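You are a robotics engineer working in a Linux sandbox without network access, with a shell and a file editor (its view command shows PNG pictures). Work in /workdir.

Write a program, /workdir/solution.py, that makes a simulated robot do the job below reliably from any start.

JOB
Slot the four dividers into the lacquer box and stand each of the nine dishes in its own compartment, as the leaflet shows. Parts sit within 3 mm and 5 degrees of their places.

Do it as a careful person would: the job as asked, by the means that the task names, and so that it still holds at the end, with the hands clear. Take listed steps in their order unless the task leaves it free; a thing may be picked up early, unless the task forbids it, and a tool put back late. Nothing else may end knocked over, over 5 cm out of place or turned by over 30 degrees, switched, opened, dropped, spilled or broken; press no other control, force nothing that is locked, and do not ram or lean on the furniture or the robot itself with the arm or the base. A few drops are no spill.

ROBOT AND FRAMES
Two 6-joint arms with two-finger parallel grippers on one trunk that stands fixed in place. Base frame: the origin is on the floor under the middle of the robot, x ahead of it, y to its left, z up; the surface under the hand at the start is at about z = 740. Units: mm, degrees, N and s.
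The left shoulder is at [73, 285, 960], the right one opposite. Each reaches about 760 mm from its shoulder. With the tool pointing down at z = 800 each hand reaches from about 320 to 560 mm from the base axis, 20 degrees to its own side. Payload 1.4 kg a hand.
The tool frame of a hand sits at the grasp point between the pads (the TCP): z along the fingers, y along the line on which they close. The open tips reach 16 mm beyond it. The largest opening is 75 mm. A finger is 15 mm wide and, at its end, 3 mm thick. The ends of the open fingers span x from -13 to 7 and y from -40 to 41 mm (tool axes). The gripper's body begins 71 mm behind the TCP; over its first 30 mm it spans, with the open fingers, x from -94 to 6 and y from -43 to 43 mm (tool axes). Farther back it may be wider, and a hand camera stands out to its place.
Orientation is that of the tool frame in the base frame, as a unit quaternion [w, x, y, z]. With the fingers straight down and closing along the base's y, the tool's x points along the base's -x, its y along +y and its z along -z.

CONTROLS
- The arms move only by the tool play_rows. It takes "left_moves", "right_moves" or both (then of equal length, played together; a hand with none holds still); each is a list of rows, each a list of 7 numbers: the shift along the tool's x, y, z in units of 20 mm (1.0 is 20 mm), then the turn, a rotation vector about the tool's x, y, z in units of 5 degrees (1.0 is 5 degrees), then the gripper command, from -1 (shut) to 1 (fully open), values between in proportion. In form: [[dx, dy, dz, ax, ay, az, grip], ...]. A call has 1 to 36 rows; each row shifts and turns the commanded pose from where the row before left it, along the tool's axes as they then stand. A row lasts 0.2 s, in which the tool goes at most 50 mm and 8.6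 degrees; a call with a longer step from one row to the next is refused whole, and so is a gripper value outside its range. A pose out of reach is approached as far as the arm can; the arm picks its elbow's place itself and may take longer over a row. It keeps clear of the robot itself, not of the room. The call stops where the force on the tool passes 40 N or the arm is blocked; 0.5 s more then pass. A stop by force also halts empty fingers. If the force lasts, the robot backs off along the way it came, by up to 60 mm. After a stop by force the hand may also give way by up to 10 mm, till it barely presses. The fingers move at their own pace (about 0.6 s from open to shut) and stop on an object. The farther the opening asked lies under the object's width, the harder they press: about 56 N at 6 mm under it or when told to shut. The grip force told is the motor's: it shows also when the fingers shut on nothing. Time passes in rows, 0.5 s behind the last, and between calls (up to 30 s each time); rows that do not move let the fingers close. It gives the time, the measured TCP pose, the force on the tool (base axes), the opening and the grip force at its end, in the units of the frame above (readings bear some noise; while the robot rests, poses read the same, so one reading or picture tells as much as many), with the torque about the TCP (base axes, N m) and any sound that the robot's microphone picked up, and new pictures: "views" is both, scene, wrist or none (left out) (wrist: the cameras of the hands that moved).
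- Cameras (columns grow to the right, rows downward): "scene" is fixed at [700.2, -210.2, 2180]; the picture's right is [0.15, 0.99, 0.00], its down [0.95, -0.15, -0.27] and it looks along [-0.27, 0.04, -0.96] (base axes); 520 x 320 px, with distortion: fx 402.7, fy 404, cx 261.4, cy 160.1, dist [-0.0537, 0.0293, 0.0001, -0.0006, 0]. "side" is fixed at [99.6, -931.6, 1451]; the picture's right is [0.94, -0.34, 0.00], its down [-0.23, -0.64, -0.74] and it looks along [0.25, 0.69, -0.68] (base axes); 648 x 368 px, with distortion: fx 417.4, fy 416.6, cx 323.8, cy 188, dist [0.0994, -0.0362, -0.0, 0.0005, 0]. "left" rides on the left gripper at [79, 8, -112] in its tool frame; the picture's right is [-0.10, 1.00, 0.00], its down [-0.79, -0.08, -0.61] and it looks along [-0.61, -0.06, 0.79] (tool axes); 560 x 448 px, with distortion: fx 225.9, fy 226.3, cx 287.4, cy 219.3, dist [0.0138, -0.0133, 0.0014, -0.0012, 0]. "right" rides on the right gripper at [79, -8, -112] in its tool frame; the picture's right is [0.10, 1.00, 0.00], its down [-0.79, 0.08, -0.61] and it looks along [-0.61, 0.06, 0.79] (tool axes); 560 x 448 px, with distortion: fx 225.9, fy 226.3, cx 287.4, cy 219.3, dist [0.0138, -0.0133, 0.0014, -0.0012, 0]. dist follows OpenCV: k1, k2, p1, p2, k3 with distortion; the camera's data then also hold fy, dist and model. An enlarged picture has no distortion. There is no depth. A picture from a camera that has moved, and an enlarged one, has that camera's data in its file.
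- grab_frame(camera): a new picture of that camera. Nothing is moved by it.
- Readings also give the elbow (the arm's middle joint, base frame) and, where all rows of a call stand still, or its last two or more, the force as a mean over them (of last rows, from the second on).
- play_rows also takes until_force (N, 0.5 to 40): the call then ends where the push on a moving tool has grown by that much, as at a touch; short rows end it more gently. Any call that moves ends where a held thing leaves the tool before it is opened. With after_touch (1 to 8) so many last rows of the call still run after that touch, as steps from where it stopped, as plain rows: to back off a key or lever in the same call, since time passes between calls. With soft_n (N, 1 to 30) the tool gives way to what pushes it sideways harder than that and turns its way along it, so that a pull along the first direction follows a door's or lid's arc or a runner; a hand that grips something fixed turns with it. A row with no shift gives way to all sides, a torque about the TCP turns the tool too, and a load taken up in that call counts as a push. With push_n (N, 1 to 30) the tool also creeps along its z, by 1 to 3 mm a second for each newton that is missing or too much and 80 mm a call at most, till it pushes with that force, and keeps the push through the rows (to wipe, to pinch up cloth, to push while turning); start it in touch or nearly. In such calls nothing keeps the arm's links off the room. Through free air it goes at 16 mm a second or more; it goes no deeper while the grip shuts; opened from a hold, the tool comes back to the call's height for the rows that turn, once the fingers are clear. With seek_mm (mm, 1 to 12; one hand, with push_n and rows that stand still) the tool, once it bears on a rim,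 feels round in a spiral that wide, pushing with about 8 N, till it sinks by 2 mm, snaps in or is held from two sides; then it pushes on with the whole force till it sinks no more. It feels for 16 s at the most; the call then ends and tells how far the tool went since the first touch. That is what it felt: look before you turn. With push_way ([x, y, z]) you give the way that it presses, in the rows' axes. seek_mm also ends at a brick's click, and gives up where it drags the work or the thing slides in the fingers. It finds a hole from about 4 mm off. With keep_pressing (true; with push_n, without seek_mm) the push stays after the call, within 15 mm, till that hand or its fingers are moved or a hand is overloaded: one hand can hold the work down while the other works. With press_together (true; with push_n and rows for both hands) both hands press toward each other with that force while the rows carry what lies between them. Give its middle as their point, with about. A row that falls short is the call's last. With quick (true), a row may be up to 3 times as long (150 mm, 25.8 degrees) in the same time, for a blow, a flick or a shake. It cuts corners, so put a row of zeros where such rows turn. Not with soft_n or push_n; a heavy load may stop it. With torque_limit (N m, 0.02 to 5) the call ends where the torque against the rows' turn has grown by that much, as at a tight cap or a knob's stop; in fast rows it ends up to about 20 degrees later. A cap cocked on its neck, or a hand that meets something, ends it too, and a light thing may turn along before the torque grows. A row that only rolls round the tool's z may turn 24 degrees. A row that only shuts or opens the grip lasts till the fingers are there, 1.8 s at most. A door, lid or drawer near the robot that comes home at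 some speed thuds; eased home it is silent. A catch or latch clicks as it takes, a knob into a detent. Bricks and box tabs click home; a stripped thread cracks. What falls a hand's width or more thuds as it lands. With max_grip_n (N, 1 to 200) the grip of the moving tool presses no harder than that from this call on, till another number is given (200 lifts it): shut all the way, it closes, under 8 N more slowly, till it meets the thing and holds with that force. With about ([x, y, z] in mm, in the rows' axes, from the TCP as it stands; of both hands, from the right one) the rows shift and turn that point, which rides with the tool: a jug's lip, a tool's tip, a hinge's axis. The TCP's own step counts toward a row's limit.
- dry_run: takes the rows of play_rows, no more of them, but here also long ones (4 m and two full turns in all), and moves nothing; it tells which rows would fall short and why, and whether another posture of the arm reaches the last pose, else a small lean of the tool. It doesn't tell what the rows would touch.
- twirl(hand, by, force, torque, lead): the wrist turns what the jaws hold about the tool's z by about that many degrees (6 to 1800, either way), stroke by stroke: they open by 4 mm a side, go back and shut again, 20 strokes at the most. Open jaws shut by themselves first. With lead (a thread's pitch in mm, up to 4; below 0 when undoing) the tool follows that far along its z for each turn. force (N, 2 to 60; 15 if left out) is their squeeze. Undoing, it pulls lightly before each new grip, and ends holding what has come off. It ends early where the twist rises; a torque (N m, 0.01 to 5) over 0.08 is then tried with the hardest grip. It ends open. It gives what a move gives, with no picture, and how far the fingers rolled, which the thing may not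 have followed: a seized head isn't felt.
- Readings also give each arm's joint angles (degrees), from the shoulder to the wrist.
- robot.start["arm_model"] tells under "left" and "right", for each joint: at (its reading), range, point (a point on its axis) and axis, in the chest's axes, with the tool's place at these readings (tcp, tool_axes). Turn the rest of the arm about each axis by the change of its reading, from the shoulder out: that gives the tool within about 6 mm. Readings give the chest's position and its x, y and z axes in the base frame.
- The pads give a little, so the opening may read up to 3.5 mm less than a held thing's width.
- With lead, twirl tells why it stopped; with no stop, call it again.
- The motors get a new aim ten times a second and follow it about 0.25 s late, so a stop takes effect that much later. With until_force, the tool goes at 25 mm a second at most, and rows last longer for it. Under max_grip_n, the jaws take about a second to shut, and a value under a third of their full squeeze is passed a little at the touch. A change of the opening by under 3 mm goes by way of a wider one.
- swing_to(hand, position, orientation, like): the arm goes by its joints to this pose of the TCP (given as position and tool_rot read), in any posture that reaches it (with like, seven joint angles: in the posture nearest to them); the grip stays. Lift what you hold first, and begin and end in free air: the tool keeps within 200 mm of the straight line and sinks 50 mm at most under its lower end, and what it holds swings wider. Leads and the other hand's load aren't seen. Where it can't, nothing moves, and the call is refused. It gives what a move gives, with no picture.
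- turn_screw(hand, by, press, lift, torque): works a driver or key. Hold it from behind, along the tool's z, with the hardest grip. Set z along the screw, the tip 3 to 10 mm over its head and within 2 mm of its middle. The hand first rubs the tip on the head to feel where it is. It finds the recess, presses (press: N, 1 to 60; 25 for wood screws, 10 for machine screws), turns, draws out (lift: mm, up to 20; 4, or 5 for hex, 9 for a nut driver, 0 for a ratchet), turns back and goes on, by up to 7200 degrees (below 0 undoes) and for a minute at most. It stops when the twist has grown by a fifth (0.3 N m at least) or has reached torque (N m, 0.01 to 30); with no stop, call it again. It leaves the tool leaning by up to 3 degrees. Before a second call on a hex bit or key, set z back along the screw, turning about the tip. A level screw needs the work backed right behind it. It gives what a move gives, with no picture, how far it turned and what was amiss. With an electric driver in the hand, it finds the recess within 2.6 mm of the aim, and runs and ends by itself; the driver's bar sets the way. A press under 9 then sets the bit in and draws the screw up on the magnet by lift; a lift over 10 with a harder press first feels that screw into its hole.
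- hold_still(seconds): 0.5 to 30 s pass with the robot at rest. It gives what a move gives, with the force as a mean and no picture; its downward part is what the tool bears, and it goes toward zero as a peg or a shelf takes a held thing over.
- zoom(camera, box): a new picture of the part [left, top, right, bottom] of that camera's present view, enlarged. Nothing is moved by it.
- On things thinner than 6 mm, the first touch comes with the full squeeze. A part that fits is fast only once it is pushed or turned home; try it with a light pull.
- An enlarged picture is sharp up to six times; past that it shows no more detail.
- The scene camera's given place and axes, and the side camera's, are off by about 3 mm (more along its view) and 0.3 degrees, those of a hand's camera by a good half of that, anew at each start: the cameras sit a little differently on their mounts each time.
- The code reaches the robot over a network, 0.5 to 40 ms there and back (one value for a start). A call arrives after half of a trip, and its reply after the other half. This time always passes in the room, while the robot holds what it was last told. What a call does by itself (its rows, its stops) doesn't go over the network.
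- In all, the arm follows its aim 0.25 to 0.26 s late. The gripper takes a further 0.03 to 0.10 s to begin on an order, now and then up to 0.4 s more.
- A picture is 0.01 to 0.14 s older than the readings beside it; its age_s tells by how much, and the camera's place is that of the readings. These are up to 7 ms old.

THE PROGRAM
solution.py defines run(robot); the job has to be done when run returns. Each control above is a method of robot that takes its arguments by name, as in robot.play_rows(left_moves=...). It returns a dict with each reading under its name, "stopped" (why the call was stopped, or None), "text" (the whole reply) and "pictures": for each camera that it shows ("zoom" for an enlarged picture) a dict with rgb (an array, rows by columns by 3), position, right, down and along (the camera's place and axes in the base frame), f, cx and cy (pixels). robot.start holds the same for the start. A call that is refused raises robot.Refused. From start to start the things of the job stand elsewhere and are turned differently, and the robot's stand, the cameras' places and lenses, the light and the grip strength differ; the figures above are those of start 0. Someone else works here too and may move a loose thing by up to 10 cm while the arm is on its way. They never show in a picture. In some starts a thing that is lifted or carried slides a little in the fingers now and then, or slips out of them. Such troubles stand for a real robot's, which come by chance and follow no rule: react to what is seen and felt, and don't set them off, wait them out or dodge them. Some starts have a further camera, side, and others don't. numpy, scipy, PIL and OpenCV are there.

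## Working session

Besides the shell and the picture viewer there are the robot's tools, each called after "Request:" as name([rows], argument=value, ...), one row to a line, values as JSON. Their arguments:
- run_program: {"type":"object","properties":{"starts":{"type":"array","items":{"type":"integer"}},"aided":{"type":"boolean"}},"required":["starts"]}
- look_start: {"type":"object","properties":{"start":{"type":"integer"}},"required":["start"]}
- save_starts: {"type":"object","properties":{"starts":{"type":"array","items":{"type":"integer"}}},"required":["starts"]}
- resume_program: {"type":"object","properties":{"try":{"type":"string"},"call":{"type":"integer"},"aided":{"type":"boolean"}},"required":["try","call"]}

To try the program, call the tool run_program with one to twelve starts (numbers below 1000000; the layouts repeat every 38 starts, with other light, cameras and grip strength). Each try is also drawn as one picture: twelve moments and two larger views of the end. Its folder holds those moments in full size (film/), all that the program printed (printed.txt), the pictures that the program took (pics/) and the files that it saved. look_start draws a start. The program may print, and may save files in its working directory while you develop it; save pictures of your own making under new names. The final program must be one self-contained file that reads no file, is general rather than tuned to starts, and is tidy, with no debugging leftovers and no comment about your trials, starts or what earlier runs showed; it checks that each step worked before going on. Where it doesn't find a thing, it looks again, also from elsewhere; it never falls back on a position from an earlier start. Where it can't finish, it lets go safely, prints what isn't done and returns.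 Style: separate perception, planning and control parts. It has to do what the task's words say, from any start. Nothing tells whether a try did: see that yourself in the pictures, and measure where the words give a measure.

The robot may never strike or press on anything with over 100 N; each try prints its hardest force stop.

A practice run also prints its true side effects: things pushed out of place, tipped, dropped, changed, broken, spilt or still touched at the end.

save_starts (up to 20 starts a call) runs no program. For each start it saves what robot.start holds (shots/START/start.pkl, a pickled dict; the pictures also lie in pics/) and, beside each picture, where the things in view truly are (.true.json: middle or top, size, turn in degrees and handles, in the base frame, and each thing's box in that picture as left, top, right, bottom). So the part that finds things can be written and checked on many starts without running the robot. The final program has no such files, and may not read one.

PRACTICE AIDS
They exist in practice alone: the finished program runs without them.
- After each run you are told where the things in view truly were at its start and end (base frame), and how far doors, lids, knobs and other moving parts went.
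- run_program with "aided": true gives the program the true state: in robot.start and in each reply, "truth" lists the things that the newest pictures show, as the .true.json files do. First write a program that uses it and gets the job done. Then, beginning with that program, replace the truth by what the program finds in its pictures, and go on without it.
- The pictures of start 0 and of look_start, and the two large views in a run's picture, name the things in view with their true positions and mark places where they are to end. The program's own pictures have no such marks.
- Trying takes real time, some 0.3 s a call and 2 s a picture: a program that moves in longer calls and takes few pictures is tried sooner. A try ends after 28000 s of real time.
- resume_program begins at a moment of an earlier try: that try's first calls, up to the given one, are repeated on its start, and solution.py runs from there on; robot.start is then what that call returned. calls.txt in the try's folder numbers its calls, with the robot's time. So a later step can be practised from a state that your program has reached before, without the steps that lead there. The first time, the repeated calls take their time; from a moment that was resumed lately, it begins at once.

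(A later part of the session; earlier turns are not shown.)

```bash
cd /workdir; sed -n 1,290p src/p6_job.py
```

```text
# ======================================================================================================
# Control: the job
# ======================================================================================================

BAR_GRIP, DISH_GRIP = 45.0, 30.0
LOW_CORNER = pose(-X * BAR_HALF)
ENTRY_GAPS = (2.0, 3.6, 1.0)    # how far from the wall a divider's end is let down, try by try
WALL_PULL = -4.0                # a divider's end is drawn this far past the wall, so that it stays against it
WELL_PLACED = 2.0               # a dish that is farther than this from its place is set again
MOST_IDLE_STEPS = 40            # so many steps in a row may pass with no further part in its place


def first_found(what, sightings):
    for found in sightings:
        if found is not None:
            return found
    raise Trouble(f"the {what} is nowhere to be seen")


class Job:
    def __init__(self, robot):
        self.robot, self.layout = robot, Layout()
        self.arms = {side: Arm(robot, side) for side in ("right", "left")}
        self.models = {side: arm.model for side, arm in self.arms.items()}
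        self.arm = self.arms["right"]       # the one at work; the other is parked
        self.load, self.calibrated = None, False
        self.bar_rest = None                # where a divider can be stood on the tray again
        self.unchecked = None               # the slot that a divider was brought to, until it has been looked at
        self.unsure = set()                 # dishes that may have fallen over
        self.fetched = []                   # the dishes that a hand has gone for, once for each time
        self.allowances = {}                # how far off to aim a dish that has missed its place before
        self.perch = None                   # the posture in free air from which the hand has gone down to work

    # ---- Getting about

    def travel(self, joints):
        arm, load = self.arm, self.load
        balls = hand_balls(arm.side, max(arm.width, arm.opening))
        path = route(arm.model, arm.joints, joints, np.concatenate([balls, load.balls()]) if load else balls,
                     self.layout.solids(arm.model), load and load.pose) if np.isfinite(joints).all() else None
        if path is None:
            raise Trouble(f"the {arm.side} arm has no clear way")
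        self.perch = None
        arm.sweep(path)
        self.perch = joints

    def travel_to(self, tool):
        self.travel(self.arm.model.joints(tool))

    def park(self):
        joints = PARKED[self.arm.side].copy()
        if self.load:
            joints[3] = min(joints[3] - np.degrees(np.arcsin(self.load.grasp.tool[0, 2])), JOINT_MAX[3] - 2)
        if np.abs(self.arm.joints - joints).max() > 5:
            self.travel(joints)

    def use(self, side):
        if self.arm.side != side:
            self.park()
            self.arm, self.perch = self.arms[side], None
            self.arm.take_stock()
        return self.arm

    def fold_arms(self):
        for side, arm in self.arms.items():
            arm.take_stock()
            folded = np.concatenate([arm.joints[:1], PARKED[side][1:]])
            arm.follow(np.concatenate([glide(arm.model, arm.joints, folded), glide(arm.model, folded, PARKED[side])]))
        self.arm.take_stock()

    def back_off(self):
        """After a setback, bring the hand into free air and see whether it still holds its part."""
        arm, perch, self.perch = self.arm, self.perch, None
        arm.model.setbacks.append(arm.joints)
        if perch is not None:
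            arm.follow(glide(arm.model, arm.joints, perch, pace=0.4))
        try:
            arm.take_stock()
        except self.robot.Refused:
            self.park()
            arm.take_stock()
        if self.load:
            self.load.stopover, self.load.setbacks = None, self.load.setbacks + 1
            if not self.holds(self.load.name):
                self.carry(None)

    def carry(self, load):
        self.load, self.arm.weight = load, DISH_WEIGHT if load and load.name in CELLS else 0.0

    def holds(self, name):
        least, most = (35, 54) if name in CELLS else (1.2, 7.5)
        return least < self.arm.width < most

    def take(self, load, force):
        opening = self.arm.opening
        self.arm.grip(0, max_grip_n=force)
        if not self.holds(load.name):
            self.arm.grip(opening)
            raise Trouble(f"the fingers missed the {title(load.name)}")
        self.carry(load)

    def release(self):
        self.arm.grip(DISH_OPENING - 2 if self.load.name in CELLS else BAR_RELEASE)
        self.carry(None)

    def put_aside(self):
        """Stand the held part outside the box. It is pressed down a little, which sets it level in the fingers."""
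        arm, load, layout = self.arm, self.load, self.layout
        places = layout.rests(load.name, arm.tool, cells=False) if load.name in CELLS else [self.bar_rest]
        place, way = self.choose_rest(places)
        goal = place @ inv(load.pose)
        self.travel_to(pose(way) @ goal)
        arm.settle(raised(goal, 6), load.pose, (3, 1.5, 3, 1, 1, 1))
        arm.step(raised(goal, -4), load.pose, pace=0.25)
        self.release()
        self.unchecked = None
        arm.step(pose(way) @ goal)

    def choose_rest(self, places):
        rest = plan_rest(self.arm.model, self.layout, self.load, places)
        if rest is None:
            raise Trouble(f"there is no place within reach for the {title(self.load.name)}")
        return rest

    # ---- Looking

    def table_view(self):
        whole = View(self.robot.grab_frame(camera="scene")["pictures"]["scene"])
        size = whole.size * 0.35
        corners = [(whole.size - size) * (column, row) for row in (0, 0.5, 1) for column in (0, 0.5, 1)]
        return stitched(whole, [enlarged(self.robot, "scene", corner, size) for corner in corners], 3)

    def views(self):
        """Views of the table: the fixed camera's, then those of the hands from one place after another."""
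        self.park()
        yield self.table_view()
        for side in [self.arm.side] if self.load else self.arms:
            for tool in lookouts(self.models[side], self.layout):
                yield self.look_from(side, tool)

    def look_from(self, side, tool):
        arm = self.use(side)
        if not self.load:
            arm.opening = FULL_OPENING
        self.travel_to(tool)
        return arm.look()

    def survey(self):
        """Look over the table afresh. Only what is in the box is carried over, and only if it is still there."""
        before, views = self.layout, self.views()
        view = next(views)
        before.leaflet = find_leaflet(view)
        box = first_found("box", (find_box(other, before.filled) for other in itertools.chain([view], views)))
        racked, dishes = find_racked_bars(view), find_dishes(view, box)
        racked += [(kind, box @ inv(before.box) @ bar) for kind, bar in before.racked if before.in_box(bar[:3, 3])]
        if self.load:
            dishes.pop(self.load.name, None)
        self.unsure |= {name for name, dish in before.dishes.items()
                        if name not in dishes or distance(dish, dishes[name]) > 12 or tilt_of(dish) > FALLEN}
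        placed = {name for name in before.placed & set(dishes) if distance(dishes[name], box @ CELLS[name]) < 3}
        self.unsure -= placed
        standing = [dish for name, dish in dishes.items() if name not in self.unsure]
        spots = find_free_spots(view, [box, *standing, *(bar for _, bar in racked), *before.spots]) + standing
        self.layout = Layout(box, before.leaflet, racked, before.filled, dishes, placed, spots)

    def sight_box(self, view, guess, doubt, share=0.6):
        """The box as the hand's camera places it."""
        solids = [apply(guess @ inv(self.layout.box) @ frame, DISH_HULL) for frame in self.layout.dishes.values()]
        hidden = view.hidden | view.covered(solids + ([self.load.corners(self.arm.tool)] if self.load else []))
        outline, doubt = partial(box_outline, filled=self.layout.filled), np.repeat([doubt, doubt / 3], 3)
        fits = []
        for scatter in np.random.default_rng(0).normal(size=(6, 6)) * np.linspace(0, 1, 6)[:, None] ** 0.3:
            pivot = self.arm.tool @ nudge(scatter * doubt)
            fits.append(fit_shape(view, outline, pivot @ inv(self.arm.tool) @ guess, doubt, pivot, hidden))
            fit = max(fits, key=lambda fit: fit.share)
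            if fit.holds(0.85) or fit.holds(share) and sum(other.share > fit.share - 0.02 for other in fits) > 1:
                break
        if not fit.holds(share, 40):
            raise Trouble("the hand's camera does not show the box where it was")
        return fit.pose

    def calibrate(self):
        """Learn the arms' errors from views of the box. They count only if the box has stayed in its place."""
        box = self.layout.box
        for side in self.arms:
            arm, misses = self.use(side), 0
            arm.model.forget()
            for tool in calibration_views(arm.model, self.layout):
                self.travel_to(tool)
                try:
                    seen = self.sight_box(arm.look(), box, 4 if arm.model.sightings else 9, 0.68)
                    arm.model.learn(arm.joints, box @ inv(seen) @ arm.tool)
                except Trouble:
                    misses += 1
                    if misses > 2:
                        raise
        self.survey()
        if np.any(np.abs(twist(box, self.layout.box)) > (2, 2, 2, 1, 1, 0.6)):
            raise Trouble("the box has moved")
        self.calibrated = True

    # ---- Dividers

    def sight_bar(self, kind, guess, doubt):
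        """A standing divider as the hand's camera places it. One in the box has no room to be far off."""
        view, ground = self.arm.look(), "box" if self.layout.in_box(guess[:3, 3]) else "tray"
        fit = fit_shape(view, partial(bar_outline, kind=kind, ground=ground), guess,
                        np.minimum(doubt, 2) if ground == "box" else doubt, pose(self.arm.tool[:3, 3], guess[:3, :3]))
        if not (fit.holds(0.5) and (ground == "box" or bar_ends_there(view, fit.pose, kind, ground))):
            raise Trouble(f"the hand's camera does not show the {title(kind)} where it was")
        return fit.pose

    def sight_held_bar(self, view):
        """Note how the divider over the box sits in the fingers, where it may have slid or sagged."""
        arm, load = self.arm, self.load
        bar, pads = arm.tool @ between_pads(load.pose, BAR_TOP), apply(arm.tool, 10 * Z)
        close = arm.look_closer(view, [pads, *apply(bar, [(-BAR_HALF - 10, 0, height) for height in (-5, BAR_TOP)])])
        pivot, outline = pose(pads, bar[:3, :3]), partial(bar_outline, kind=load.name, ground="box")
        fits = [fit_shape(close, outline, pivot @ nudge((0, 0, 0, 0, sag, 0)) @ inv(pivot) @ bar,
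                          (slide, 0.7, slide / 3, 0.2, 2.5, 0.2), pivot) for slide, sag in ((0.7, 0), (3, 0), (3, 7), (3, -6))]
        fits = [fit for fit in fits if fit.holds(0.6) and bar_ends_there(close, fit.pose, load.name, "box")]
        if not fits:
            raise Trouble(f"the hand's camera does not show the {title(load.name)} in the fingers")
        load.pose = inv(arm.tool) @ next(fit.pose for fit in fits if all(fit.share > other.share - 0.04 for other in fits))
        if tilt_of(load.grasp.tool @ load.pose) > 3:
            load.grasp = replace(load.grasp, tool=inv(load.pose))

    def search_bar(self, kind):
        bars = (bar for view in self.views() for other, bar in find_racked_bars(view) if other == kind)
        self.layout.racked.append((kind, first_found(title(kind), bars)))

    def fetch_bar(self, kind, slot):
        layout = self.layout
        choice = [index for index, (other, _) in enumerate(layout.racked) if other == kind]
        choice = [index for index in choice if layout.in_box(layout.racked[index][1][:3, 3])] or choice
        moves = {index: plan_bar(self.models, layout, index, slot) for index in choice}
        index = min(filter(moves.get, moves), key=lambda index: moves[index].cost, default=None)
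        if index is None:
            raise Trouble(f"no {title(kind)} is within reach")
        move = moves[index]
        arm, bar, hold = self.use(move.side), layout.racked[index][1] @ move.pick.spin, move.grasp.tool
        focus, slack = pose(rotation=hold[:3, :3].T), (2.5, 1.5, 2, 1, 0.7, 0.6)

        def sight(doubt=(2, 2, 0.05, 0.01, 0.01, 0.4)):
            nonlocal bar
            bar = self.sight_bar(kind, bar, doubt)
            return bar @ hold

        for tool in side_views(arm.model, layout, bar)[:1]:
            arm.opening = FULL_OPENING
            self.travel_to(tool)
            sight((7, 7, 3, 0.1, 0.3, 1))
        arm.opening = BAR_OPENING
        self.travel_to(pose(move.pick.way) @ bar @ hold)
        goal = sight((3, 3, 0.05, 0.01, 0.01, 0.6))
        arm.settle(pose(0.4 * move.pick.way) @ goal, focus, (3, 3, 3, 1, 1, 1))
        arm.settle(goal, focus, slack)
        goal = arm.align(sight, focus, slack)
        self.take(Load(kind, between_pads(inv(arm.tool) @ bar, BAR_TOP), move.grasp), BAR_GRIP)
        del layout.racked[index]
        if self.bar_rest is None or not layout.in_box(bar[:3, 3]) and distance(bar, self.bar_rest) > 15:
            self.bar_rest = layout.beside(bar)
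        arm.step(raised(arm.tool, 14), self.load.pose, (1, 1, 2, 1, 0.5, 0.5), pace=0.25)
        arm.step(pose(move.pick.way) @ goal)

    def insert_bar(self, slot, way, gap):
        """Dip the end under the camera into its slot, draw it to the wall, then let the far end feel its way in."""
        arm, load, box = self.arm, self.load, self.layout.box

        def at(depth, gap, aside=0.0, slope=BAR_SLOPE, swing=0.0):
            return box @ slot @ entry_pose(depth, gap, aside, slope, swing) @ inv(load.pose)

        def sight(depth, gap):
            nonlocal box
            box = self.sight_box(arm.look(), box, 1.5)
            return at(depth, gap)

        self.travel_to(pose(way) @ box @ slot @ showing_pose(load.grasp))
        view = arm.look()
        self.sight_held_bar(view)
        box, corner = self.sight_box(view, box, 4), load.pose @ LOW_CORNER
        arm.settle(at(-7, gap), corner, (1.5, 1.5, 2, 0.6, 0.5, 0.5))
        arm.align(partial(sight, -4, gap), corner, (0.9, 0.9, 2.2, 1.3, 0.8, 0.35))
        arm.step(at(5, gap - 0.5), corner, (0.5, 0.5, 1.5, 2, 1.2, 0.3), pace=0.15)
        slack = (0.5, 0.5, 1, 1.5, 1, 0.15)
        arm.feel_along([at(5 + 0.4 * row, max(WALL_PULL, -1.5 * row), aside)
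                        for row, aside in enumerate((0, 0, 0, 1.5, 2.5, 0, -1.5, -2.5, 0, 0))], corner, slack)
        short, aside, high = arm.miss(sight(8, 0), corner)[:3]
        entered = abs(short) < 3 and abs(aside) < 2 and high < 4
        if entered:
```

```bash
cd /workdir; sed -n 290,545p src/p6_job.py
```

```text
        if entered:
            arm.feel_along([at(10 + row, WALL_PULL, swing=swing)
                            for row, swing in enumerate((0, 0, 0, 0, 0, 0.4, 0.8, 0, -0.4, -0.8, 0))], corner, slack)
            arm.feel_along([at(21, -1, slope=slope) for slope in np.linspace(BAR_SLOPE, -0.3, 7)], corner, slack)
            sight(0, 0)
            ends = apply(inv(box @ slot) @ arm.tool @ load.pose, [-X * BAR_HALF, X * BAR_HALF])
            entered = ends[:, 2].max() < 14
        if not entered:
            arm.step(at(-8, 1.5), corner, slack, pace=0.25)
        return entered

    def inspect_bar(self, kind):
        """Look from the side whether a divider has gone right down. If not, note where it stands."""
        layout, slot, outline = self.layout, self.unchecked, partial(bar_outline, kind=kind, ground="box")
        for tool in side_views(self.arm.model, layout, layout.box @ slot)[:3]:
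            view = self.look_from(self.arm.side, tool)
            box = self.sight_box(view, layout.box, 4)
            home = fit_shape(view, outline, box @ slot, (0.5, 0.3, 0.4, 0.5, 0.1, 0.1))
            high = best_fit(view, outline, [box @ slot @ stand for stand in HIGH_STANDS], (3, 2, 3, 2, 1.5, 1))
            if home.holds(max(0.45, high.share - 0.3)):
                layout.filled.append((kind, slot))
                break
            if high.holds(0.55):
                layout.racked.append((kind, layout.box @ inv(box) @ high.pose))
                break
        else:
            raise Trouble(f"the {title(kind)} is not to be seen in its slot")
        self.unchecked = None

    def deliver_bar(self, kind, slot):
        layout = self.layout
        rest = plan_rest(self.arm.model, layout, self.load, [layout.box @ slot])
        if rest:
            place, way = rest
            self.unchecked = inv(layout.box) @ place
            if any(self.insert_bar(self.unchecked, way, gap) for gap in ENTRY_GAPS[self.load.setbacks:]):
                self.release()
                self.arm.step(pose(way) @ self.arm.tool)
                return
        self.arm.model.setbacks.append(self.arm.joints)
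        self.put_aside()
        raise Trouble(f"the {title(kind)} does not go into its slot")

    # ---- Dishes

    def sight_dish(self, view, name, guess, doubt):
        """A dish in line with the fingers, as the hand's camera places it. The doubt's y runs from pad to pad."""
        layout, tool = self.layout, self.arm.tool
        centre, fallen = apply(guess, DISH_MIDDLE), tilt_of(guess) > FALLEN
        in_the_way = [apply(self.arm.model.base, PLATE_HULL)]
        in_the_way += [apply(frame, DISH_HULL) for other, frame in layout.dishes.items()
                       if other != name and distance(frame, view.pose) < distance(guess, view.pose)]
        if fallen and layout.in_box(centre):
            toward = level_pose((*centre[:2], TABLE_Z), bearing(view.pose[:3, 3] - centre))
            in_the_way.append(apply(toward, cuboid((32, -50, 0), (36, 50, BOX_TOP))))
        sunk = layout.in_box(centre) and guess[2, 3] < TABLE_Z + BOX_TOP - 5 and not fallen
        fit = fit_shape(view, partial(dish_outline, sunk=sunk), guess, doubt,
                        level_pose(centre, bearing(tool[:3, 1]) - 90), view.covered(in_the_way, 1))
        if not fit.holds(0.5):
            raise Trouble(f"the hand's camera does not show the {title(name)} where it was")
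        return fit.pose

    def examine(self, name, view):
        """Look closely at each place where this view may show the dish, and give its pose if it is there."""
        layout, standing = self.layout, find_dishes(view, self.layout.box)
        others = [apply(dish, DISH_MIDDLE) for other, dish in layout.dishes.items() if other not in self.unsure | {name}]
        printed = view.covered([] if layout.leaflet is None else [apply(layout.leaflet, LEAFLET_HULL)], 0)
        points = []
        for point in ([apply(standing[name], DISH_MIDDLE)] if name in standing else []) + find_glaze(view, name):
            if view.shows(view.project(point), printed) and all(np.linalg.norm(point - other) > 35 for other in others + points):
                points.append(point)
        for point in points[:4]:
            floor = TABLE_Z + BOX_FLOOR if layout.in_box(point) else TRAY_Z - 2
            for side, tool in close_views(self.models, layout, point)[:2]:
                dish = fit_stray_dish(self.look_from(side, tool), name, point, floor)
                if dish is not None and all(np.linalg.norm(apply(dish, DISH_MIDDLE) - other) > 25 for other in others):
                    return dish
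        return None

    def search_dish(self, name):
        self.unsure.discard(name)
        self.layout.dishes[name] = first_found(title(name), (self.examine(name, view) for view in self.views()))

    def dish_step(self):
        """A dish that may have fallen is looked for first. Then one that is astray in the box is fetched, then the rest."""
        layout = self.layout
        if self.unsure:
            return partial(self.search_dish, min(self.unsure))
        waiting = [name for name in CELLS if name in layout.dishes and name not in layout.placed]
        for name in sorted(waiting, key=lambda name: (self.fetched.count(name) // 8, not layout.in_box(layout.dishes[name][:3, 3]))):
            move = plan_dish(self.models, layout, name)
            if move is None or move.cost > 13:
                move = plan_dish(self.models, layout, name, layout.rests(name, layout.dishes[name])[:45])
            if move is None and tilt_of(layout.dishes[name]) > 45:
                move = plan_turning(self.models, layout, name)
            if move:
                return partial(self.fetch_dish, name, move)
        self.unsure = set(CELLS) - layout.placed
        raise Trouble("no dish is to be seen within reach")

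    def fetch_dish(self, name, move):
        arm, layout = self.use(move.side), self.layout
        dish, hold, way = layout.dishes[name], move.pick.spin @ move.grasp.tool, pose(move.pick.way)
        focus, slack = pose(8 * Z, move.grasp.tool[:3, :3].T), (2.5, 2, 2.5, 1.2, 2, 3)
        fallen = tilt_of(dish) > FALLEN

        def sight(doubt=2, askew=0.6):
            nonlocal dish
            dish = self.sight_dish(arm.look(), name, dish, (doubt, doubt, 0.4 * doubt, askew, askew, askew))
            return arm.model.within_reach(upright(dish) @ hold)

        self.fetched.append(name)
        arm.opening = DISH_OPENING
        self.travel_to(way @ upright(dish) @ hold)
        self.unsure.add(name)
        goal = sight(2.5, 2) if fallen else sight(6)
        if np.isinf(strain(arm.model, upright(dish) @ hold)):
            layout.dishes[name] = dish
            self.unsure.discard(name)
            return
        arm.settle(pose(0.6 * move.pick.way) @ goal, focus, (5, 2, 7, 2, 3, 3))
        arm.settle(goal, focus, slack)
        if not (fallen or screened(arm.model, goal, goal[:3, 3])):
            goal = arm.align(sight, focus, slack)
        self.take(Load(name, between_pads(inv(arm.tool) @ dish, DISH_RIM), move.grasp, move.stopover), DISH_GRIP)
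        del layout.dishes[name]
        arm.step(way @ goal)
        if not self.holds(name):
            raise Trouble(f"the {title(name)} has not come up with the fingers")

    def deliver_dish(self, name):
        """Put the dish where it was meant to go, or else on the nearest free place that the hand can reach."""
        layout, load = self.layout, self.load
        wanted = layout.box @ CELLS[name] if load.stopover is None else load.stopover
        self.stand_dish(*self.choose_rest(filter(partial(layout.has_room, name), (wanted, *layout.rests(name, wanted)))))
        self.unsure.discard(name)
        off = inv(layout.box @ CELLS[name]) @ layout.dishes[name]
        if np.hypot(*off[:2, 3]) < WELL_PLACED:
            layout.placed.add(name)

    def stand_dish(self, place, way):
        """Lower the dish, steering by the box if it goes in there, let go, and note where it has come to stand."""
        arm, load, box = self.arm, self.load, self.layout.box
        target, in_box = inv(box) @ place, self.layout.in_box(place[:3, 3])
        allowance = self.allowances.get(load.name, np.zeros(3))

        def at(height):
            rotation = (box @ target @ load.grasp.tool)[:3, :3]
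            askew = np.degrees(np.cross(rotation @ load.pose[:3, 2], box[:3, 2]))
            rotation = turn(askew * min(1, 4 / (np.linalg.norm(askew) + 1e-9))) @ rotation
            tilt = np.radians(min(tilt_of(rotation @ load.pose[:3, :3]), 90))
            base = apply(load.pose, Z * DISH_TOP / 2 * (1 - np.cos(tilt)))
            dip = ((base - apply(load.pose, np.concatenate([DISH_BASE, DISH_WALL]))) @ rotation[2]).max()
            return pose(apply(box @ target, allowance + Z * (height + dip)) - rotation @ base, rotation)

        def sight(height, doubt=1.5, slip=(0.2, 0.01, 1, 0.01, 0.3, 0.01)):
            nonlocal box
            view = arm.look()
            load.pose = inv(arm.tool) @ self.sight_dish(view, load.name, arm.tool @ held, slip)
            box = self.sight_box(view, box, doubt) if in_box else box
            return at(height)

        self.travel_to(pose(way) @ place @ load.grasp.tool)
        held = load.pose
        try:
            goal = sight(0, 4, (0.5, 0.2, 3, 0.2, 3, 0.01))
        except Trouble:
            goal = sight(0, 4, (4, 0.2, 5, 0.2, 8, 0.01))
        arm.settle(pose(0.7 * way) @ goal, load.pose, (3, 3, 3, 1.5, 1.5, 3))
        held = load.pose
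        arm.settle(at(7), load.pose, (2, 2, 3, 1.5, 1.5, 4))
        if in_box:
            arm.align(partial(sight, 2), load.pose, (1.2, 1.2, 2, 2, 2, 6), looks=4)
        else:
            arm.step(at(-4), load.pose, (1, 1, 1, 2.5, 2.5, 5), pace=0.25)
        dish = upright(arm.tool @ load.pose)
        self.release()
        self.layout.dishes[load.name] = place
        arm.step(pose(way) @ arm.tool)
        view = arm.look()
        if in_box:
            box = self.sight_box(view, box, 2)
            dish = self.sight_dish(view, load.name, box @ target, (2.5, 2.5, 0.1, 0.3, 0.3, 0.01))
            self.allowances[load.name] = np.clip(allowance - 0.3 * (inv(box @ target) @ dish)[:3, 3], -1.5, 1.5)
        else:
            dish = self.sight_dish(view, load.name, dish, (3, 3, 3, 2, 2, 0.01))
        self.layout.dishes[load.name] = self.layout.box @ inv(box) @ dish

    # ---- The order of the work

    def next_step(self):
        """What the leaflet asks for next, or None when all is in."""
        layout = self.layout
        if not self.calibrated:
            return self.calibrate
        if len(layout.filled) < len(SLOTS):
            kind, slot = SLOTS[len(layout.filled)]
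            if self.load:
                return partial(self.deliver_bar, kind, slot)
            loose = [other for other, _ in layout.racked].count(kind)
            if self.unchecked is not None and loose < self.undone().count(title(kind)):
                return partial(self.inspect_bar, kind)
            return partial(self.fetch_bar, kind, slot) if loose else partial(self.search_bar, kind)
        if self.load:
            return partial(self.deliver_dish, self.load.name) if self.load.setbacks % 4 < 3 else self.put_aside
        return self.dish_step() if self.undone() else None

    def undone(self):
        return ([title(kind) for kind, _ in SLOTS[len(self.layout.filled):]]
                + [title(name) for name in CELLS if name not in self.layout.placed])

    def work(self):
        """Go through the steps until a fresh look over the table finds nothing left, or nothing gets on any more."""
        fewest, idle, upset, looked = np.inf, 0, False, False
        while idle < MOST_IDLE_STEPS and (self.undone() or not looked):
            idle += 1
            if len(self.undone()) < fewest:
                idle, fewest = 0, len(self.undone())
                for model in self.models.values():
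                    model.setbacks.clear()
            try:
                if upset:
                    self.back_off()
                step = None if upset or self.layout.box is None else self.next_step()
                (step or self.survey)()
                upset, looked = False, step is None
            except (Trouble, self.robot.Refused) as trouble:
                print(f"Setback: {trouble}")
                upset = True

    def finish(self):
        """Put down whatever is still in the hand and draw the arm back."""
        if self.undone():
            self.back_off()
        if self.load:
            self.put_aside()
        self.park()

    def persist(self, step, tries=3):
        for _ in range(tries):
            try:
                step()
                return True
            except (Trouble, self.robot.Refused) as trouble:
                print(f"Setback: {trouble}")
        return False


def run(robot):
    job = Job(robot)
    if job.persist(job.fold_arms):
        job.work()
        job.persist(job.finish)
    print("Not in place: " + ", ".join(job.undone()) if job.undone() else "All dividers and dishes are in their places.")
```

```bash
cd /workdir; cat src/p3_survey.py
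```

```text
# ======================================================================================================
# Perception: the table as the fixed camera shows it
# ======================================================================================================

TABLE_COLOUR = np.array([165.0, 133.0, 92.0])

# How each dish looks from above: red, green, blue and their spread in rings from its middle out to its rim.
DISH_RINGS = (0, 7, 13, 18, 22, 25.5)
DISH_LOOKS = {
    "black bean": ((42, 39, 37, 27), (43, 40, 38, 25), (41, 38, 35, 24), (53, 49, 45, 39), (173, 166, 157, 62)),
    "egg roll": ((217, 186, 66, 19), (214, 185, 65, 21), (206, 171, 72, 39), (97, 71, 38, 68), (69, 66, 81, 38)),
    "kelp roll": ((91, 81, 53, 81), (73, 71, 48, 66), (56, 53, 37, 33), (57, 47, 25, 35), (161, 136, 75, 51)),
    "fish cake": ((207, 156, 164, 66), (200, 135, 153, 57), (154, 100, 110, 76), (76, 57, 52, 62), (81, 68, 56, 38)),
    "prawn": ((96, 84, 49, 37), (188, 109, 75, 63), (161, 101, 69, 67), (68, 76, 49, 36), (86, 120, 104, 34)),
    "chestnut": ((176, 134, 24, 49), (205, 166, 42, 56), (170, 130, 32, 54), (113, 79, 29, 36), (114, 79, 82, 32)),
    "lotus root": ((219, 211, 197, 49), (183, 172, 154, 75), (208, 199, 182, 63), (137, 132, 113, 98), (90, 96, 61, 32)),
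    "salmon roe": ((176, 63, 29, 26), (171, 62, 27, 23), (165, 60, 28, 24), (120, 51, 32, 39), (140, 120, 109, 44)),
    "carrot": ((142, 129, 46, 46), (180, 108, 41, 55), (153, 85, 36, 74), (101, 54, 32, 49), (164, 119, 115, 49)),
}
DISH_GLAZES = {"black bean": (210, 207, 196), "egg roll": (70, 89, 136), "kelp roll": (198, 170, 69),
               "fish cake": (62, 52, 49), "prawn": (76, 145, 134), "chestnut": (125, 79, 119),
               "lotus root": (91, 120, 62), "salmon roe": (167, 162, 148), "carrot": (220, 171, 174)}
DISH_LIES = [pose(Z * height, turn(tilt * axis))
             for tilt, count in ((0, 3), (30, 6), (60, 10), (90, 18), (120, 10), (150, 6), (180, 1))
             for axis in circle(count) for height in ((-6, 10, 24) if tilt < 45 else (0,))]


def white_balance(view):
    """The gains that give the table top its usual colour."""
    chart = Chart(view, TABLE_Z, 10.0, (330, -550), (900, 650))
    wood = ((chart.red > 70) & (np.abs(chart.green - 0.8 * chart.red) < 0.12 * chart.red)
            & (np.abs(chart.blue - 0.55 * chart.red) < 0.17 * chart.red))
    return TABLE_COLOUR / np.median(chart.rgb[wood], 0) if wood.sum() > 300 else np.ones(3)


def stitched(whole, tiles, scale):
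    """One sharp view from enlarged parts of a picture, each brought to the exposure of the whole."""
    def lens(view):
        return np.array([[view.focal[0], 0, view.centre[0]], [0, view.focal[1], view.centre[1]], [0, 0, 1]]
                        ) @ view.pose[:3, :3].T

    size = tuple(int(length) for length in whole.size * scale)
    total, weights = np.zeros(size[::-1] + (3,), np.float32), np.full(size[::-1] + (1,), 1e-6, np.float32)
    for tile in tiles:
        pixels = np.stack(np.meshgrid(*map(np.arange, tile.size)), -1)
        rays = np.dstack([pixels, np.ones(pixels.shape[:2])]) @ inv(lens(tile)).T
        wanted = whole.colours(whole.project(whole.pose[:3, 3] + 1000 * rays))
        gain = (cv2.blur(wanted, (81, 81)) + 2) / (cv2.blur(tile.rgb, (81, 81)) + 2)
        weight = np.minimum(pixels, tile.size - 1 - pixels).min(-1, keepdims=True).astype(np.float32)
        warp = np.diag([scale, scale, 1.0]) @ lens(whole) @ inv(lens(tile))
        total += cv2.warpPerspective(tile.rgb * gain * weight, warp, size)
        weights += cv2.warpPerspective(weight, warp, size)[..., None]
    right, down, along, position = whole.pose[:3].T
    (focal_x, focal_y), (centre_x, centre_y) = whole.focal * scale, whole.centre * scale
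    return View(dict(rgb=total / weights * white_balance(whole), position=position, right=right, down=down, along=along,
                     f=focal_x, fy=focal_y, cx=centre_x, cy=centre_y))


class Chart:
    """A view redrawn on a level plane. Rows run along x and columns along y."""

    def __init__(self, view, height, step, low=WORK_AREA[0], high=WORK_AREA[1]):
        self.step = step
        self.places = np.dstack(np.meshgrid(np.arange(low[0], high[0], step), np.arange(low[1], high[1], step),
                                            [height], indexing="ij"))
        pixels = view.project(self.places)
        self.rgb = view.colours(pixels) * view.shows(pixels)[..., None]
        self.red, self.green, self.blue = np.moveaxis(self.rgb, -1, 0)

    def offsets(self, reach, yaw=0.0):
        """The coordinates of a kernel's cells, in axes turned by yaw."""
        span = np.arange(-int(reach / self.step), int(reach / self.step) + 1) * self.step
        return np.moveaxis(np.dstack(np.meshgrid(span, span, indexing="ij")) @ turn(Z * yaw)[:2, :2], -1, 0)

    @staticmethod
    def mean_under(image, cells):
        return cv2.filter2D(image.astype(np.float32), -1, (cells / cells.sum()).astype(np.float32),
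                            borderType=cv2.BORDER_CONSTANT)

    def rectangles(self, mask, half, border, yaws):
        """For each cell, how well a rectangle there is filled by the mask with a free border, and its best yaw."""
        scores = []
        for yaw in yaws:
            along, across = self.offsets(np.hypot(*half) + 1.5 * border, yaw)
            beyond = np.maximum(np.abs(along) - half[0], np.abs(across) - half[1])
            scores.append(self.mean_under(mask, beyond <= 0) - self.mean_under(mask, (beyond > 0) & (beyond <= border)))
        return np.max(scores, 0), np.asarray(yaws)[np.argmax(scores, 0)]

    def peaks(self, score, least, spacing):
        """The cells that are the best of their neighbourhood, the best first."""
        window = np.ones((2 * int(spacing / self.step) + 1,) * 2, np.uint8)
        cells = np.argwhere((score >= least) & (score == cv2.dilate(score, window)))
        return sorted(map(tuple, cells), key=lambda cell: -score[cell])


def find_box(view, filled):
    """The box's pose, or None. filled lists the dividers that are in it."""
    chart = Chart(view, TABLE_Z + BOX_TOP, 4.0)
    lacquer = np.clip(4 * (chart.red - chart.green - 2 * np.abs(chart.green - chart.blue)) / (chart.red + 20) - 1, 0, 1)
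    score, yaw = chart.rectangles(lacquer, (BOX_INNER, BOX_INNER), 16, range(-45, 45, 3))
    guesses = [level_pose(chart.places[cell] - Z * BOX_TOP, yaw[cell]) for cell in chart.peaks(score, 0.04, 30)[:4]]
    fit = best_fit(view, lambda eye: box_outline(eye, filled), guesses, (5, 5, 0.01, 0.01, 0.01, 2))
    return fit.pose if fit.holds(0.6) else None


def find_leaflet(view):
    """The pose of the middle of the leaflet's lower edge, or None."""
    chart = Chart(view, TABLE_Z, 4.0, low=(330, -550), high=(1000, 600))
    paper = ((chart.blue > 0.74 * chart.red) & (chart.blue < 1.1 * chart.red) & (chart.blue > 115)).astype(np.uint8)
    patches, _ = cv2.findContours(paper, cv2.RETR_EXTERNAL, cv2.CHAIN_APPROX_SIMPLE)
    if not patches:
        return None
    sheet = cv2.fillConvexPoly(0 * paper, cv2.convexHull(max(patches, key=cv2.contourArea)), 1)
    guesses = []
    for yaw in range(-20, 21, 5):
        back, along = chart.offsets(LEAFLET_HALF + 50, yaw)
        inside = (back > 0) & (back < 25) & (np.abs(along) < LEAFLET_HALF)
        around = (np.abs(back) < 25) & (np.abs(along) < LEAFLET_HALF + 35) & ~inside
        score = chart.mean_under(sheet, inside) - chart.mean_under(sheet, around)
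        guesses += [level_pose(chart.places[cell], yaw) for cell in chart.peaks(score, 0.4, 40)[:1]]
    fit = best_fit(view, leaflet_outline, guesses, (6, 10, 0.01, 0.01, 0.01, 2))
    return fit.pose if fit.holds(0.4) else None


def find_racked_bars(view):
    """The dividers that stand on the blue tray, as (kind, pose)."""
    chart = Chart(view, TRAY_Z + BAR_TOP / 2, 2.5)
    tray = ((chart.blue > 1.15 * chart.red) & (chart.blue > 62)).astype(np.uint8)
    gaps = cv2.morphologyEx(tray, cv2.MORPH_BLACKHAT, np.ones((13, 13), np.uint8))
    score, yaw = chart.rectangles(gaps, (BAR_HALF, 6), 12, range(-40, 41, 2))
    bars = []
    for cell in chart.peaks(score, 0.15, 25)[:8]:
        guess = level_pose(chart.places[cell] - Z * BAR_TOP / 2, yaw[cell])
        fits = {kind: fit_shape(view, partial(bar_outline, kind=kind, ground="tray"), guess, (4, 3, 0.01, 0.01, 0.01, 1))
                for kind in ("plain", "black")}
        kind = "plain" if looks_plain(view, fits["plain"].pose) else "black"
        if fits[kind].holds(0.55) and all(distance(fits[kind].pose, other) > 20 for _, other in bars):
            bars.append((kind, fits[kind].pose))
    return bars


def looks_plain(view, bar):
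    top = apply(bar, np.linspace((-100, 0, BAR_TOP), (100, 0, BAR_TOP), 40))
    red, green, blue = np.median(view.colours(view.project(top)[None])[0], 0)
    return green > 1.1 * blue + 8


def ring_looks(chart):
    """For each cell, the mean colour and its spread in each ring round it."""
    radius = np.hypot(*chart.offsets(DISH_RINGS[-1]))
    layers = np.dstack([chart.rgb, (chart.rgb ** 2).sum(-1)])
    rings = np.stack([chart.mean_under(layers, (radius >= inner) & (radius < outer))
                      for inner, outer in zip(DISH_RINGS, DISH_RINGS[1:])], 2)
    rings[..., 3] = np.sqrt(np.maximum(rings[..., 3] - (rings[..., :3] ** 2).sum(-1), 0))
    return rings


def dish_likeness(chart):
    """For each dish and cell, how alike the rings round the cell are to that dish, whatever the light."""
    def pattern(rings):
        level = rings[..., :3].mean((-1, -2), keepdims=True) * np.float32([1, 1, 1, 0])
        flat = (rings - level).reshape(rings.shape[:-2] + (-1,))
        return flat / np.hypot(np.linalg.norm(flat, axis=-1, keepdims=True), 20)

    seen, flaw = pattern(ring_looks(chart)), 0.6 * np.maximum(0.55 - roundness(chart), 0)
    return {name: seen @ pattern(np.float32(look)) - flaw for name, look in DISH_LOOKS.items()}


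def roundness(chart):
    """For each cell, how well the edges at a lip's distance run round it, from -1 to 1."""
    along_x, along_y = np.gradient(chart.rgb, axis=(0, 1))
    strength = (along_x ** 2 + along_y ** 2).sum(-1) + 20
    doubled = [(along_x ** 2 - along_y ** 2).sum(-1) / strength, 2 * (along_x * along_y).sum(-1) / strength]
    x, y = chart.offsets(DISH_RADIUS + 2)
    lip, bearing = np.abs(np.hypot(x, y) - (DISH_RADIUS + DISH_MOUTH) / 2) < 2.5, np.arctan2(y, x)
    return sum(cv2.filter2D(part, -1, lip * wave(2 * bearing) / lip.sum()) for part, wave in zip(doubled, (np.cos, np.sin)))


def find_dishes(view, box):
    """The pose of each dish that can be seen standing."""
    chart = Chart(view, TRAY_Z - 2 + DISH_RIM, 1.6)
    sightings = [(score[cell], name, chart.places[cell])
                 for name, score in dish_likeness(chart).items() for cell in chart.peaks(score, 0.8, 20)[:4]]
    dishes = {}
    for _, name, rim in sorted(sightings, key=lambda sighting: -sighting[0]):
        sunk = np.abs(apply(inv(box), rim)[:2]).max() < BOX_OUTER
        if sunk:
            rim = view.on_plane(view.project(rim), TABLE_Z + BOX_FLOOR + DISH_RIM)[0]
        place = rim - Z * DISH_RIM
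        if name not in dishes and all(np.linalg.norm(place - other[:3, 3]) > 45 for other in dishes.values()):
            fit = fit_shape(view, partial(dish_outline, sunk=sunk), pose(place), (1.5, 1.5, 0.01, 0.01, 0.01, 0.01))
            if fit.holds(0.5):
                dishes[name] = fit.pose
    return dishes


def glaze_likeness(rgb, name):
    """How alike these colours are to the glaze of a dish, from 0 to 1."""
    red, green, blue = np.moveaxis(np.log((rgb + 12) / np.add(DISH_GLAZES[name], 12)), -1, 0)
    return np.exp(-8 * (red - green) ** 2 - 5.5 * (green - blue) ** 2 - (red + green + blue) ** 2 / 9)


def find_glaze(view, name):
    """Places where the glaze of a dish shows in a patch of its size, the likeliest first."""
    chart = Chart(view, TABLE_Z + BOX_FLOOR + DISH_RADIUS, 3.0)
    glaze, radius = glaze_likeness(chart.rgb, name), np.hypot(*chart.offsets(45))
    score = chart.mean_under(glaze, radius < DISH_RADIUS) - 1.5 * chart.mean_under(glaze, np.abs(radius - 39) < 6)
    return [chart.places[cell] for cell in chart.peaks(score, 0.12, 30)]


def fit_stray_dish(view, name, point, floor):
    """The pose of a dish near this point, whichever way it lies, or None. Its outline and its glaze both have to fit."""
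    glaze, centre = glaze_likeness(view.smooth, name), Z * DISH_TOP / 2

    def overlap(dish):
        solids = [apply(dish, DISH_WALL), apply(dish, DISH_BASE)]
        body, near = (view.covered(solids, margin) > view.hidden for margin in (0, 10))
        food = (view.covered([apply(dish, DISH_FOOD)], 0) > 0) & (apply(inv(dish), view.pose[:3, 3])[2] > DISH_RIM)
        return glaze[body > food].sum() / ((body > food).sum() + glaze[near > body].sum() + 0.2 * glaze[food].sum() + 1)

    def refit(guess, doubt, freedom=2.0):
        return fit_shape(view, dish_outline, guess, doubt * np.array([1, 1] + [freedom] * 4), pose(apply(guess, centre)))

    def at_rest(fit, tilt, anchor, height, margin):
        """The dish as it would rest on the floor at this tilt, with its anchor at this height, if that fits as well."""
        (resting,) = view.on_plane(view.project(apply(fit.pose, anchor)), floor + height)
        righting = turn(unit(np.cross(Z, fit.pose[:3, 2])) * (tilt - tilt_of(fit.pose)))
        settled = refit(pose(resting, righting @ fit.pose[:3, :3]) @ pose(-anchor), 1.5, 0.1)
        return settled if settled.share >= fit.share - margin else fit

    guesses, chance = [pose(point) @ lie @ pose(-centre) for lie in DISH_LIES], np.random.default_rng(0)
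    for doubt, keep in ((6, 12), (3, 6), (1.5, 1)):
        fits = [refit(pose(chance.normal(size=3) * doubt * (0.5, 0.5, 1)) @ guess, doubt) for guess in guesses]
        fits = sorted(fits, key=lambda fit: -fit.share - overlap(fit.pose))[:keep]
        guesses = [fit.pose for fit in fits] * 2
    (fit,) = fits
    if tilt_of(fit.pose) < 45:
        fit = at_rest(fit, 0, Z * DISH_RIM, DISH_RIM, 0.0)
    elif abs(tilt_of(fit.pose) - 90) < 12:
        fit = at_rest(fit, 90, centre, DISH_RADIUS, 0.2)
    return fit.pose if fits[0].holds(0.75, 60) and overlap(fit.pose) > 0.2 and apply(fit.pose, centre)[2] > floor + 10 else None


def find_free_spots(view, things):
    """Places among the things where a dish can stand: the wood of the table or of a tray runs on all round them."""
    chart = Chart(view, TRAY_Z - 2, 4.0)
    red, green, blue = np.moveaxis(np.log(cv2.GaussianBlur(chart.rgb, (0, 0), 1) + 10), -1, 0)
    disc = (np.hypot(*chart.offsets(DISH_RADIUS + 22)) < DISH_RADIUS + 20).astype(np.uint8)
    change = sum(cv2.morphologyEx(layer, cv2.MORPH_GRADIENT, disc) for layer in (green / 3, red - green, green - blue))
    among = cv2.convexHull(np.float32([frame[:2, 3] for frame in things]))
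    spots = []
    for place in chart.places[(change < 0.42) & (red > blue + 0.2)]:
        if (cv2.pointPolygonTest(among, tuple(place[:2]), False) > 0
                and all(np.linalg.norm(place - other) > 26 for other in spots)):
            spots.append(place)
    return [pose(place) for place in spots]
```

```bash
cd /workdir/dev; cat t54.py; cat sum.sh; cat trace.py | head -120; cat far.py; cat build.py
```

```text
from lib import *
import re
for r in sorted(glob.glob('/workdir/runs/02[2-9]*')+glob.glob('/workdir/runs/03*')):
    t=open(r+'/printed.txt').read().split('\n'); cal=[l for l in t if l.startswith('CAL right')]
    for i,l in enumerate(t):
        m=re.match(r' PLAN (spin \d+ )?(\w+) lean (\d+) cost (\S+) firm 0 yaw \S+ at (\[.*?\])',l)
        if m and int(m[3])>=50 and t[i+1].startswith('FETCH_DISH'):
            j=i+2
            while j<len(t)-1 and not re.search('grip 0|TROUBLE|PLAN',t[j]): j+=1
            k=j+1
            while k<len(t)-1 and not re.search('STOOD|TROUBLE',t[k]): k+=1
            ms=[re.search(r'miss (\[.*?\])',x)[1] for x in t[i:j] if 'miss [' in x]
            if 'grip' in t[j]: print(r[-11:],t[i+1][11:],'lean',m[3],m[5],ms[-1][:20] if ms else '',t[j].strip()[7:],t[k][:50],cal[-1][12:62] if cal else '')
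#!/bin/bash
grep -E "^DROP|^TROUBLE|Traceback|Error|STRAY|STOOD|^FETCH_DISH|PUT_ASIDE|SEARCH|Not in|All div" /workdir/runs/$1/printed.txt | sed -e "s/the hand's camera does not show/NOSHOW/; s/array//g; s/  */ /g" | cut -c1-${2:-150}
import pickle, sys, traceback
np.set_printoptions(precision=2,suppress=True,linewidth=200)
LOG=[]; STATE={'truth':[],'calls':0}
def packed(v):
    r,d,a,p=v.pose[:3].T
    return dict(png=cv2.imencode('.jpg',v.rgb.clip(0,255).astype(np.uint8)[...,::-1],[cv2.IMWRITE_JPEG_QUALITY,98,cv2.IMWRITE_JPEG_SAMPLING_FACTOR,cv2.IMWRITE_JPEG_SAMPLING_FACTOR_444])[1],position=p,right=r,down=d,along=a,f=v.focal[0],fy=v.focal[1],cx=v.centre[0],cy=v.centre[1],dist=v.distortion)
class Spy:
    def __init__(s,r): s.r=r; s.start=r.start; s.Refused=r.Refused
    def __getattr__(s,n):
        def f(**k):
            STATE['calls']+=1
            r=getattr(s.r,n)(**k)
            if n in('grab_frame','zoom'): STATE['truth']=r.get('truth',[])
            odd={a:b for a,b in r.items() if 'sound' in a or 'hear' in a or 'micro' in a}
            if odd or r.get('stopped'): print('   !!',STATE['calls'],odd,r.get('stopped'))
            return r
        return f
def wrapm(cls,name,before=None,after=None):
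    g=getattr(cls,name,None)
    if g is None: return
    def f(self,*a,**k):
        if before: before(self,*a,**k)
        r=g(self,*a,**k)
        if after: after(self,r,*a,**k)
        return r
    setattr(cls,name,f)
def _view(self,v,*a,**k):
    J=STATE['job']; A=self if isinstance(self,Arm) else J.arm; v.index=len(LOG)
    LOG.append(dict(view=packed(v),wrist=isinstance(self,Arm),side=A.side,tool=A.tool,joints=A.joints,width=A.width,truth=STATE['truth'],held=J.load and J.load.pose,fits=[],call=STATE['calls'],filled=list(J.layout.filled),dishes=dict(J.layout.dishes),box=J.layout.box,racked=list(J.layout.racked),leaflet=J.layout.leaflet,errors={s:m.errors for s,m in J.models.items()}))
wrapm(Arm,'look',after=_view); wrapm(Arm,'look_closer',after=_view); wrapm(Job,'table_view',after=_view); wrapm(Job,'box_view',after=_view)
_fit=fit_shape
def fit_shape(view,outline,guess,doubt,pivot=None,hidden=None):
    f=_fit(view,outline,guess,doubt,pivot,hidden); n=getattr(outline,'func',outline).__name__; kw=getattr(outline,'keywords',{})
    if hasattr(view,'index'):
        e=LOG[view.index]; e['fits'].append(dict(name=n,kw=pickle.loads(pickle.dumps(kw)),guess=guess,doubt=doubt,pivot=pivot,pose=f.pose,share=f.share,hidden=cv2.imencode('.png',view.hidden if hidden is None else hidden)[1] if e['wrist'] else None))
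        P=guess if pivot is None else pivot
        if e['wrist']: print('   #%d c%d %s %.2f/%d'%(view.index,e['call'],n[:-8],f.share,f.count),twist(np.eye(4),inv(P)@f.pose@inv(guess)@P))
    return f
_stray=fit_stray_dish
def fit_stray_dish(view,name,point,floor):
    i=view.index; del view.index; r=_stray(view,name,point,floor); view.index=i
    T={t['name']:t for t in STATE['truth']}.get(name+' dish',{})
    print(' STRAY #%d'%i,name,point,None if r is None else (apply(r,20*Z),round(tilt_of(r)),r[:3,2]),T.get('centre'),T.get('tilt'))
    if r is not None: LOG[i]['fits'].append(dict(name='dish_outline',kw={},pose=r,share=1))
    return r
def _st0(self,*a,**k): STATE['q']=self.joints
def _st1(self,r,goal,focus=np.eye(4),*a,**k): print('      step',self.joints-STATE['q'],'miss',self.miss(goal,focus),'F',self.force.round())
wrapm(Arm,'step',_st0,_st1)
wrapm(Arm,'grip',after=lambda s,r,o,*a,**k:print('   grip',o,'->',s.width))
wrapm(Job,'calibrate',after=lambda s,r:[print('CAL',m.side,len(m.sightings),m.errors) for m in s.models.values()])
wrapm(Arm,'feel_along',_st0,lambda s,r,goals,focus,*a:_st1(s,r,goals[-1],focus))
def _mv(m): return m and 'spin %d '%tilt_of(m.pick.spin)+'%s lean %d cost %.1f firm %d yaw %d at %s via %s'%(m.side,round(np.degrees(np.arcsin(m.grasp.tool[0,2]))),m.cost,m.grasp.firm,yaw_of(m.pick.spin),apply(m.grasp.tool,8*Z),None if m.stopover is None else m.stopover[:3,3])
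def wrapf(name,after):
    g=globals()[name]
    def f(*a,**k):
        r=g(*a,**k); after(r,*a,**k); return r
    globals()[name]=f
wrapf('plan_bar',lambda r,*a:print(' PLAN',_mv(r))); wrapf('plan_dish',lambda r,*a:print(' PLAN',_mv(r)))
wrapm(Job,'put_aside',before=lambda s:print('PUT_ASIDE'))
for _n in ('fetch_bar','fetch_dish','deliver_bar','deliver_dish','inspect_bar','search_dish','search_bar','examine'):
    wrapm(Job,_n,before=lambda s,k,*a,_n=_n:print(_n.upper(),k,'c%d'%STATE['calls']))
wrapm(Job,'insert_bar',after=lambda s,r,*a:print(' INSERTED',r))
def _off(L,n): o=inv(L.box@CELLS[n])@L.dishes[n]; return '%s %s %.1f'%(n,o[:3,3],tilt_of(o))
def _true(n):
    T={t['name']:t for t in STATE['truth']}
    if n+' dish' not in T or 'lacquer box' not in T: return ''
    b=T['lacquer box']; return 'true %s'%(apply(inv(level_pose(b['centre'],wrap(b['yaw'],90))@CELLS[n]),T[n+' dish']['centre'])[:2])
wrapm(Job,'deliver_dish',after=lambda s,r,n:print(' STOOD',_off(s.layout,n),_true(n)))
wrapm(Job,'survey',after=lambda s,r:print('SURVEY #%d c%d box'%(len(LOG)-1,STATE['calls']),s.layout.box[:2,3],'%.1f'%yaw_of(s.layout.box),'bars',len(s.layout.racked),'+',len(s.layout.filled),'dishes',len(s.layout.dishes),'placed',len(s.layout.placed),'leaflet',s.layout.leaflet is not None,*['|'+n[:4]+str((inv(s.layout.box@CELLS[n])@d)[:2,3].round(1)) for n,d in s.layout.dishes.items() if s.layout.in_box(d[:3,3])]))
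def _save(s,*a):
    import copy
    STATE.setdefault('saves',{})[STATE['calls']]=copy.deepcopy(dict(layout=vars(s.layout),side=s.arm.side,arms={k:dict({a:b for a,b in vars(A).items() if a not in('robot','model')},model=vars(A.model)) for k,A in s.arms.items()}))
wrapm(Job,'fetch_bar',before=_save); wrapm(Job,'fetch_dish',before=_save)
wrapm(Job,'__init__',before=lambda s,*a:STATE.update(job=s))
wrapm(Trouble,'__init__',before=lambda s,*a:print('TROUBLE c%d'%STATE['calls'],a[0][:100],STATE['job'].arm.tool[:3,3].round(),STATE['job'].arm.width))
_run=run
def run(robot):
    try: _run(Spy(robot))
    except Exception: traceback.print_exc(file=sys.stdout)
    pickle.dump(LOG,open('log.pkl','wb'))
    pickle.dump(STATE.get('saves'),open('saves.pkl','wb'))
    print(' '*3000)
def _run(robot):
    J=Job(robot); J.fold_arms(); J.survey(); J.calibrate(); L=J.layout; arm=J.use('right'); m=arm.model
    name='black bean'
    for _ in range(4):
        try:
            L=J.layout; mv=plan_dish({'right':m},L,name); mv.stopover=pose((620,-530,740)); J.fetch_dish(name,mv); J.deliver_dish(name); dish=L.dishes[name]; break
        except Trouble: J.back_off(); J.survey()
    for lean,h,short,force in ((68,35,-2,30),(70,37,-2,30),(70,34,-2,30),(70,39,-2,30),(70,37,2,30),(70,37,4,30),(68,35,4,30),(66,33,6,30),(68,35,6,30),(66,33,8,30),(56,26,9,30),(56,26,12,30)):
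        g=Grasp(hand_pose((-short,0,h),lean=lean,pad=(3,0,16)),0,False); L.dishes[name]=dish
        (st,)=dish_stations(m,L,name,raised(dish,25),[g])[1]
        focus, slack = pose(8 * Z, g.tool[:3, :3].T), (1, 2, 1.5, 1.2, 2, 3)
        def sight(doubt=2):
            nonlocal dish
            dish=J.sight_dish(arm.look(),name,dish,(doubt,doubt/2,doubt/2,.6,.6,.6)); return upright(dish)@st.spin@g.tool
        arm.opening=63; J.travel_to(pose(st.way)@upright(dish)@st.spin@g.tool); goal=sight(6)
        arm.settle(pose(0.6*st.way)@goal,focus,(5,2,7,2,3,3)); arm.settle(goal,focus,slack); goal=arm.align(sight,focus,slack)
        tr=lambda:{t['name']:t for t in STATE['truth']}.get(name+' dish',{}).get('centre')
        t0=tr(); miss=(arm.miss(goal,focus)[:5],arm.force,round((arm.tool@arm.mount-dish)[2,3],1))
        arm.grip(0,max_grip_n=force); W=[arm.width]; v=arm.look()
        try:
            back=(upright(dish)@st.spin)[:3,0]*-4*[1,1,0]
            arm.step(pose(back)@arm.tool,pace=.25); W.append(arm.width)
            for _ in range(2): W.append(robot.hold_still(seconds=1)['right_gripper_width'])
        except Trouble: pass
        arm.grip(63); arm.step(pose(st.way)@goal); arm.look(); t1=tr()
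        print('RESULT #%d'%v.index,lean,h,short,force,miss,W,t0,t1)
        dish=pose(np.array(t1)-t0)@upright(dish)
import glob,sys,pickle,base64
def part(a):
    if '@' in a:
        run,call=a.split('@'); d=pickle.load(open(f'/workdir/runs/{run}/saves.pkl','rb'))[int(call)]
        return "import base64\nSAVED=pickle.loads(base64.b64decode(%r))\n"%base64.b64encode(pickle.dumps(d))+open('/workdir/dev/resume.py').read()
    return open('/workdir/dev/'+a+'.py').read()
parts=[open(f).read() for f in sorted(glob.glob('/workdir/src/p*.py'))]+[part(a) for a in sys.argv[1:]]
open('/workdir/solution.py','w').write('\n\n\n'.join(p.strip('\n') for p in parts)+'\n')
compile(open('/workdir/solution.py').read(),'solution.py','exec')
```

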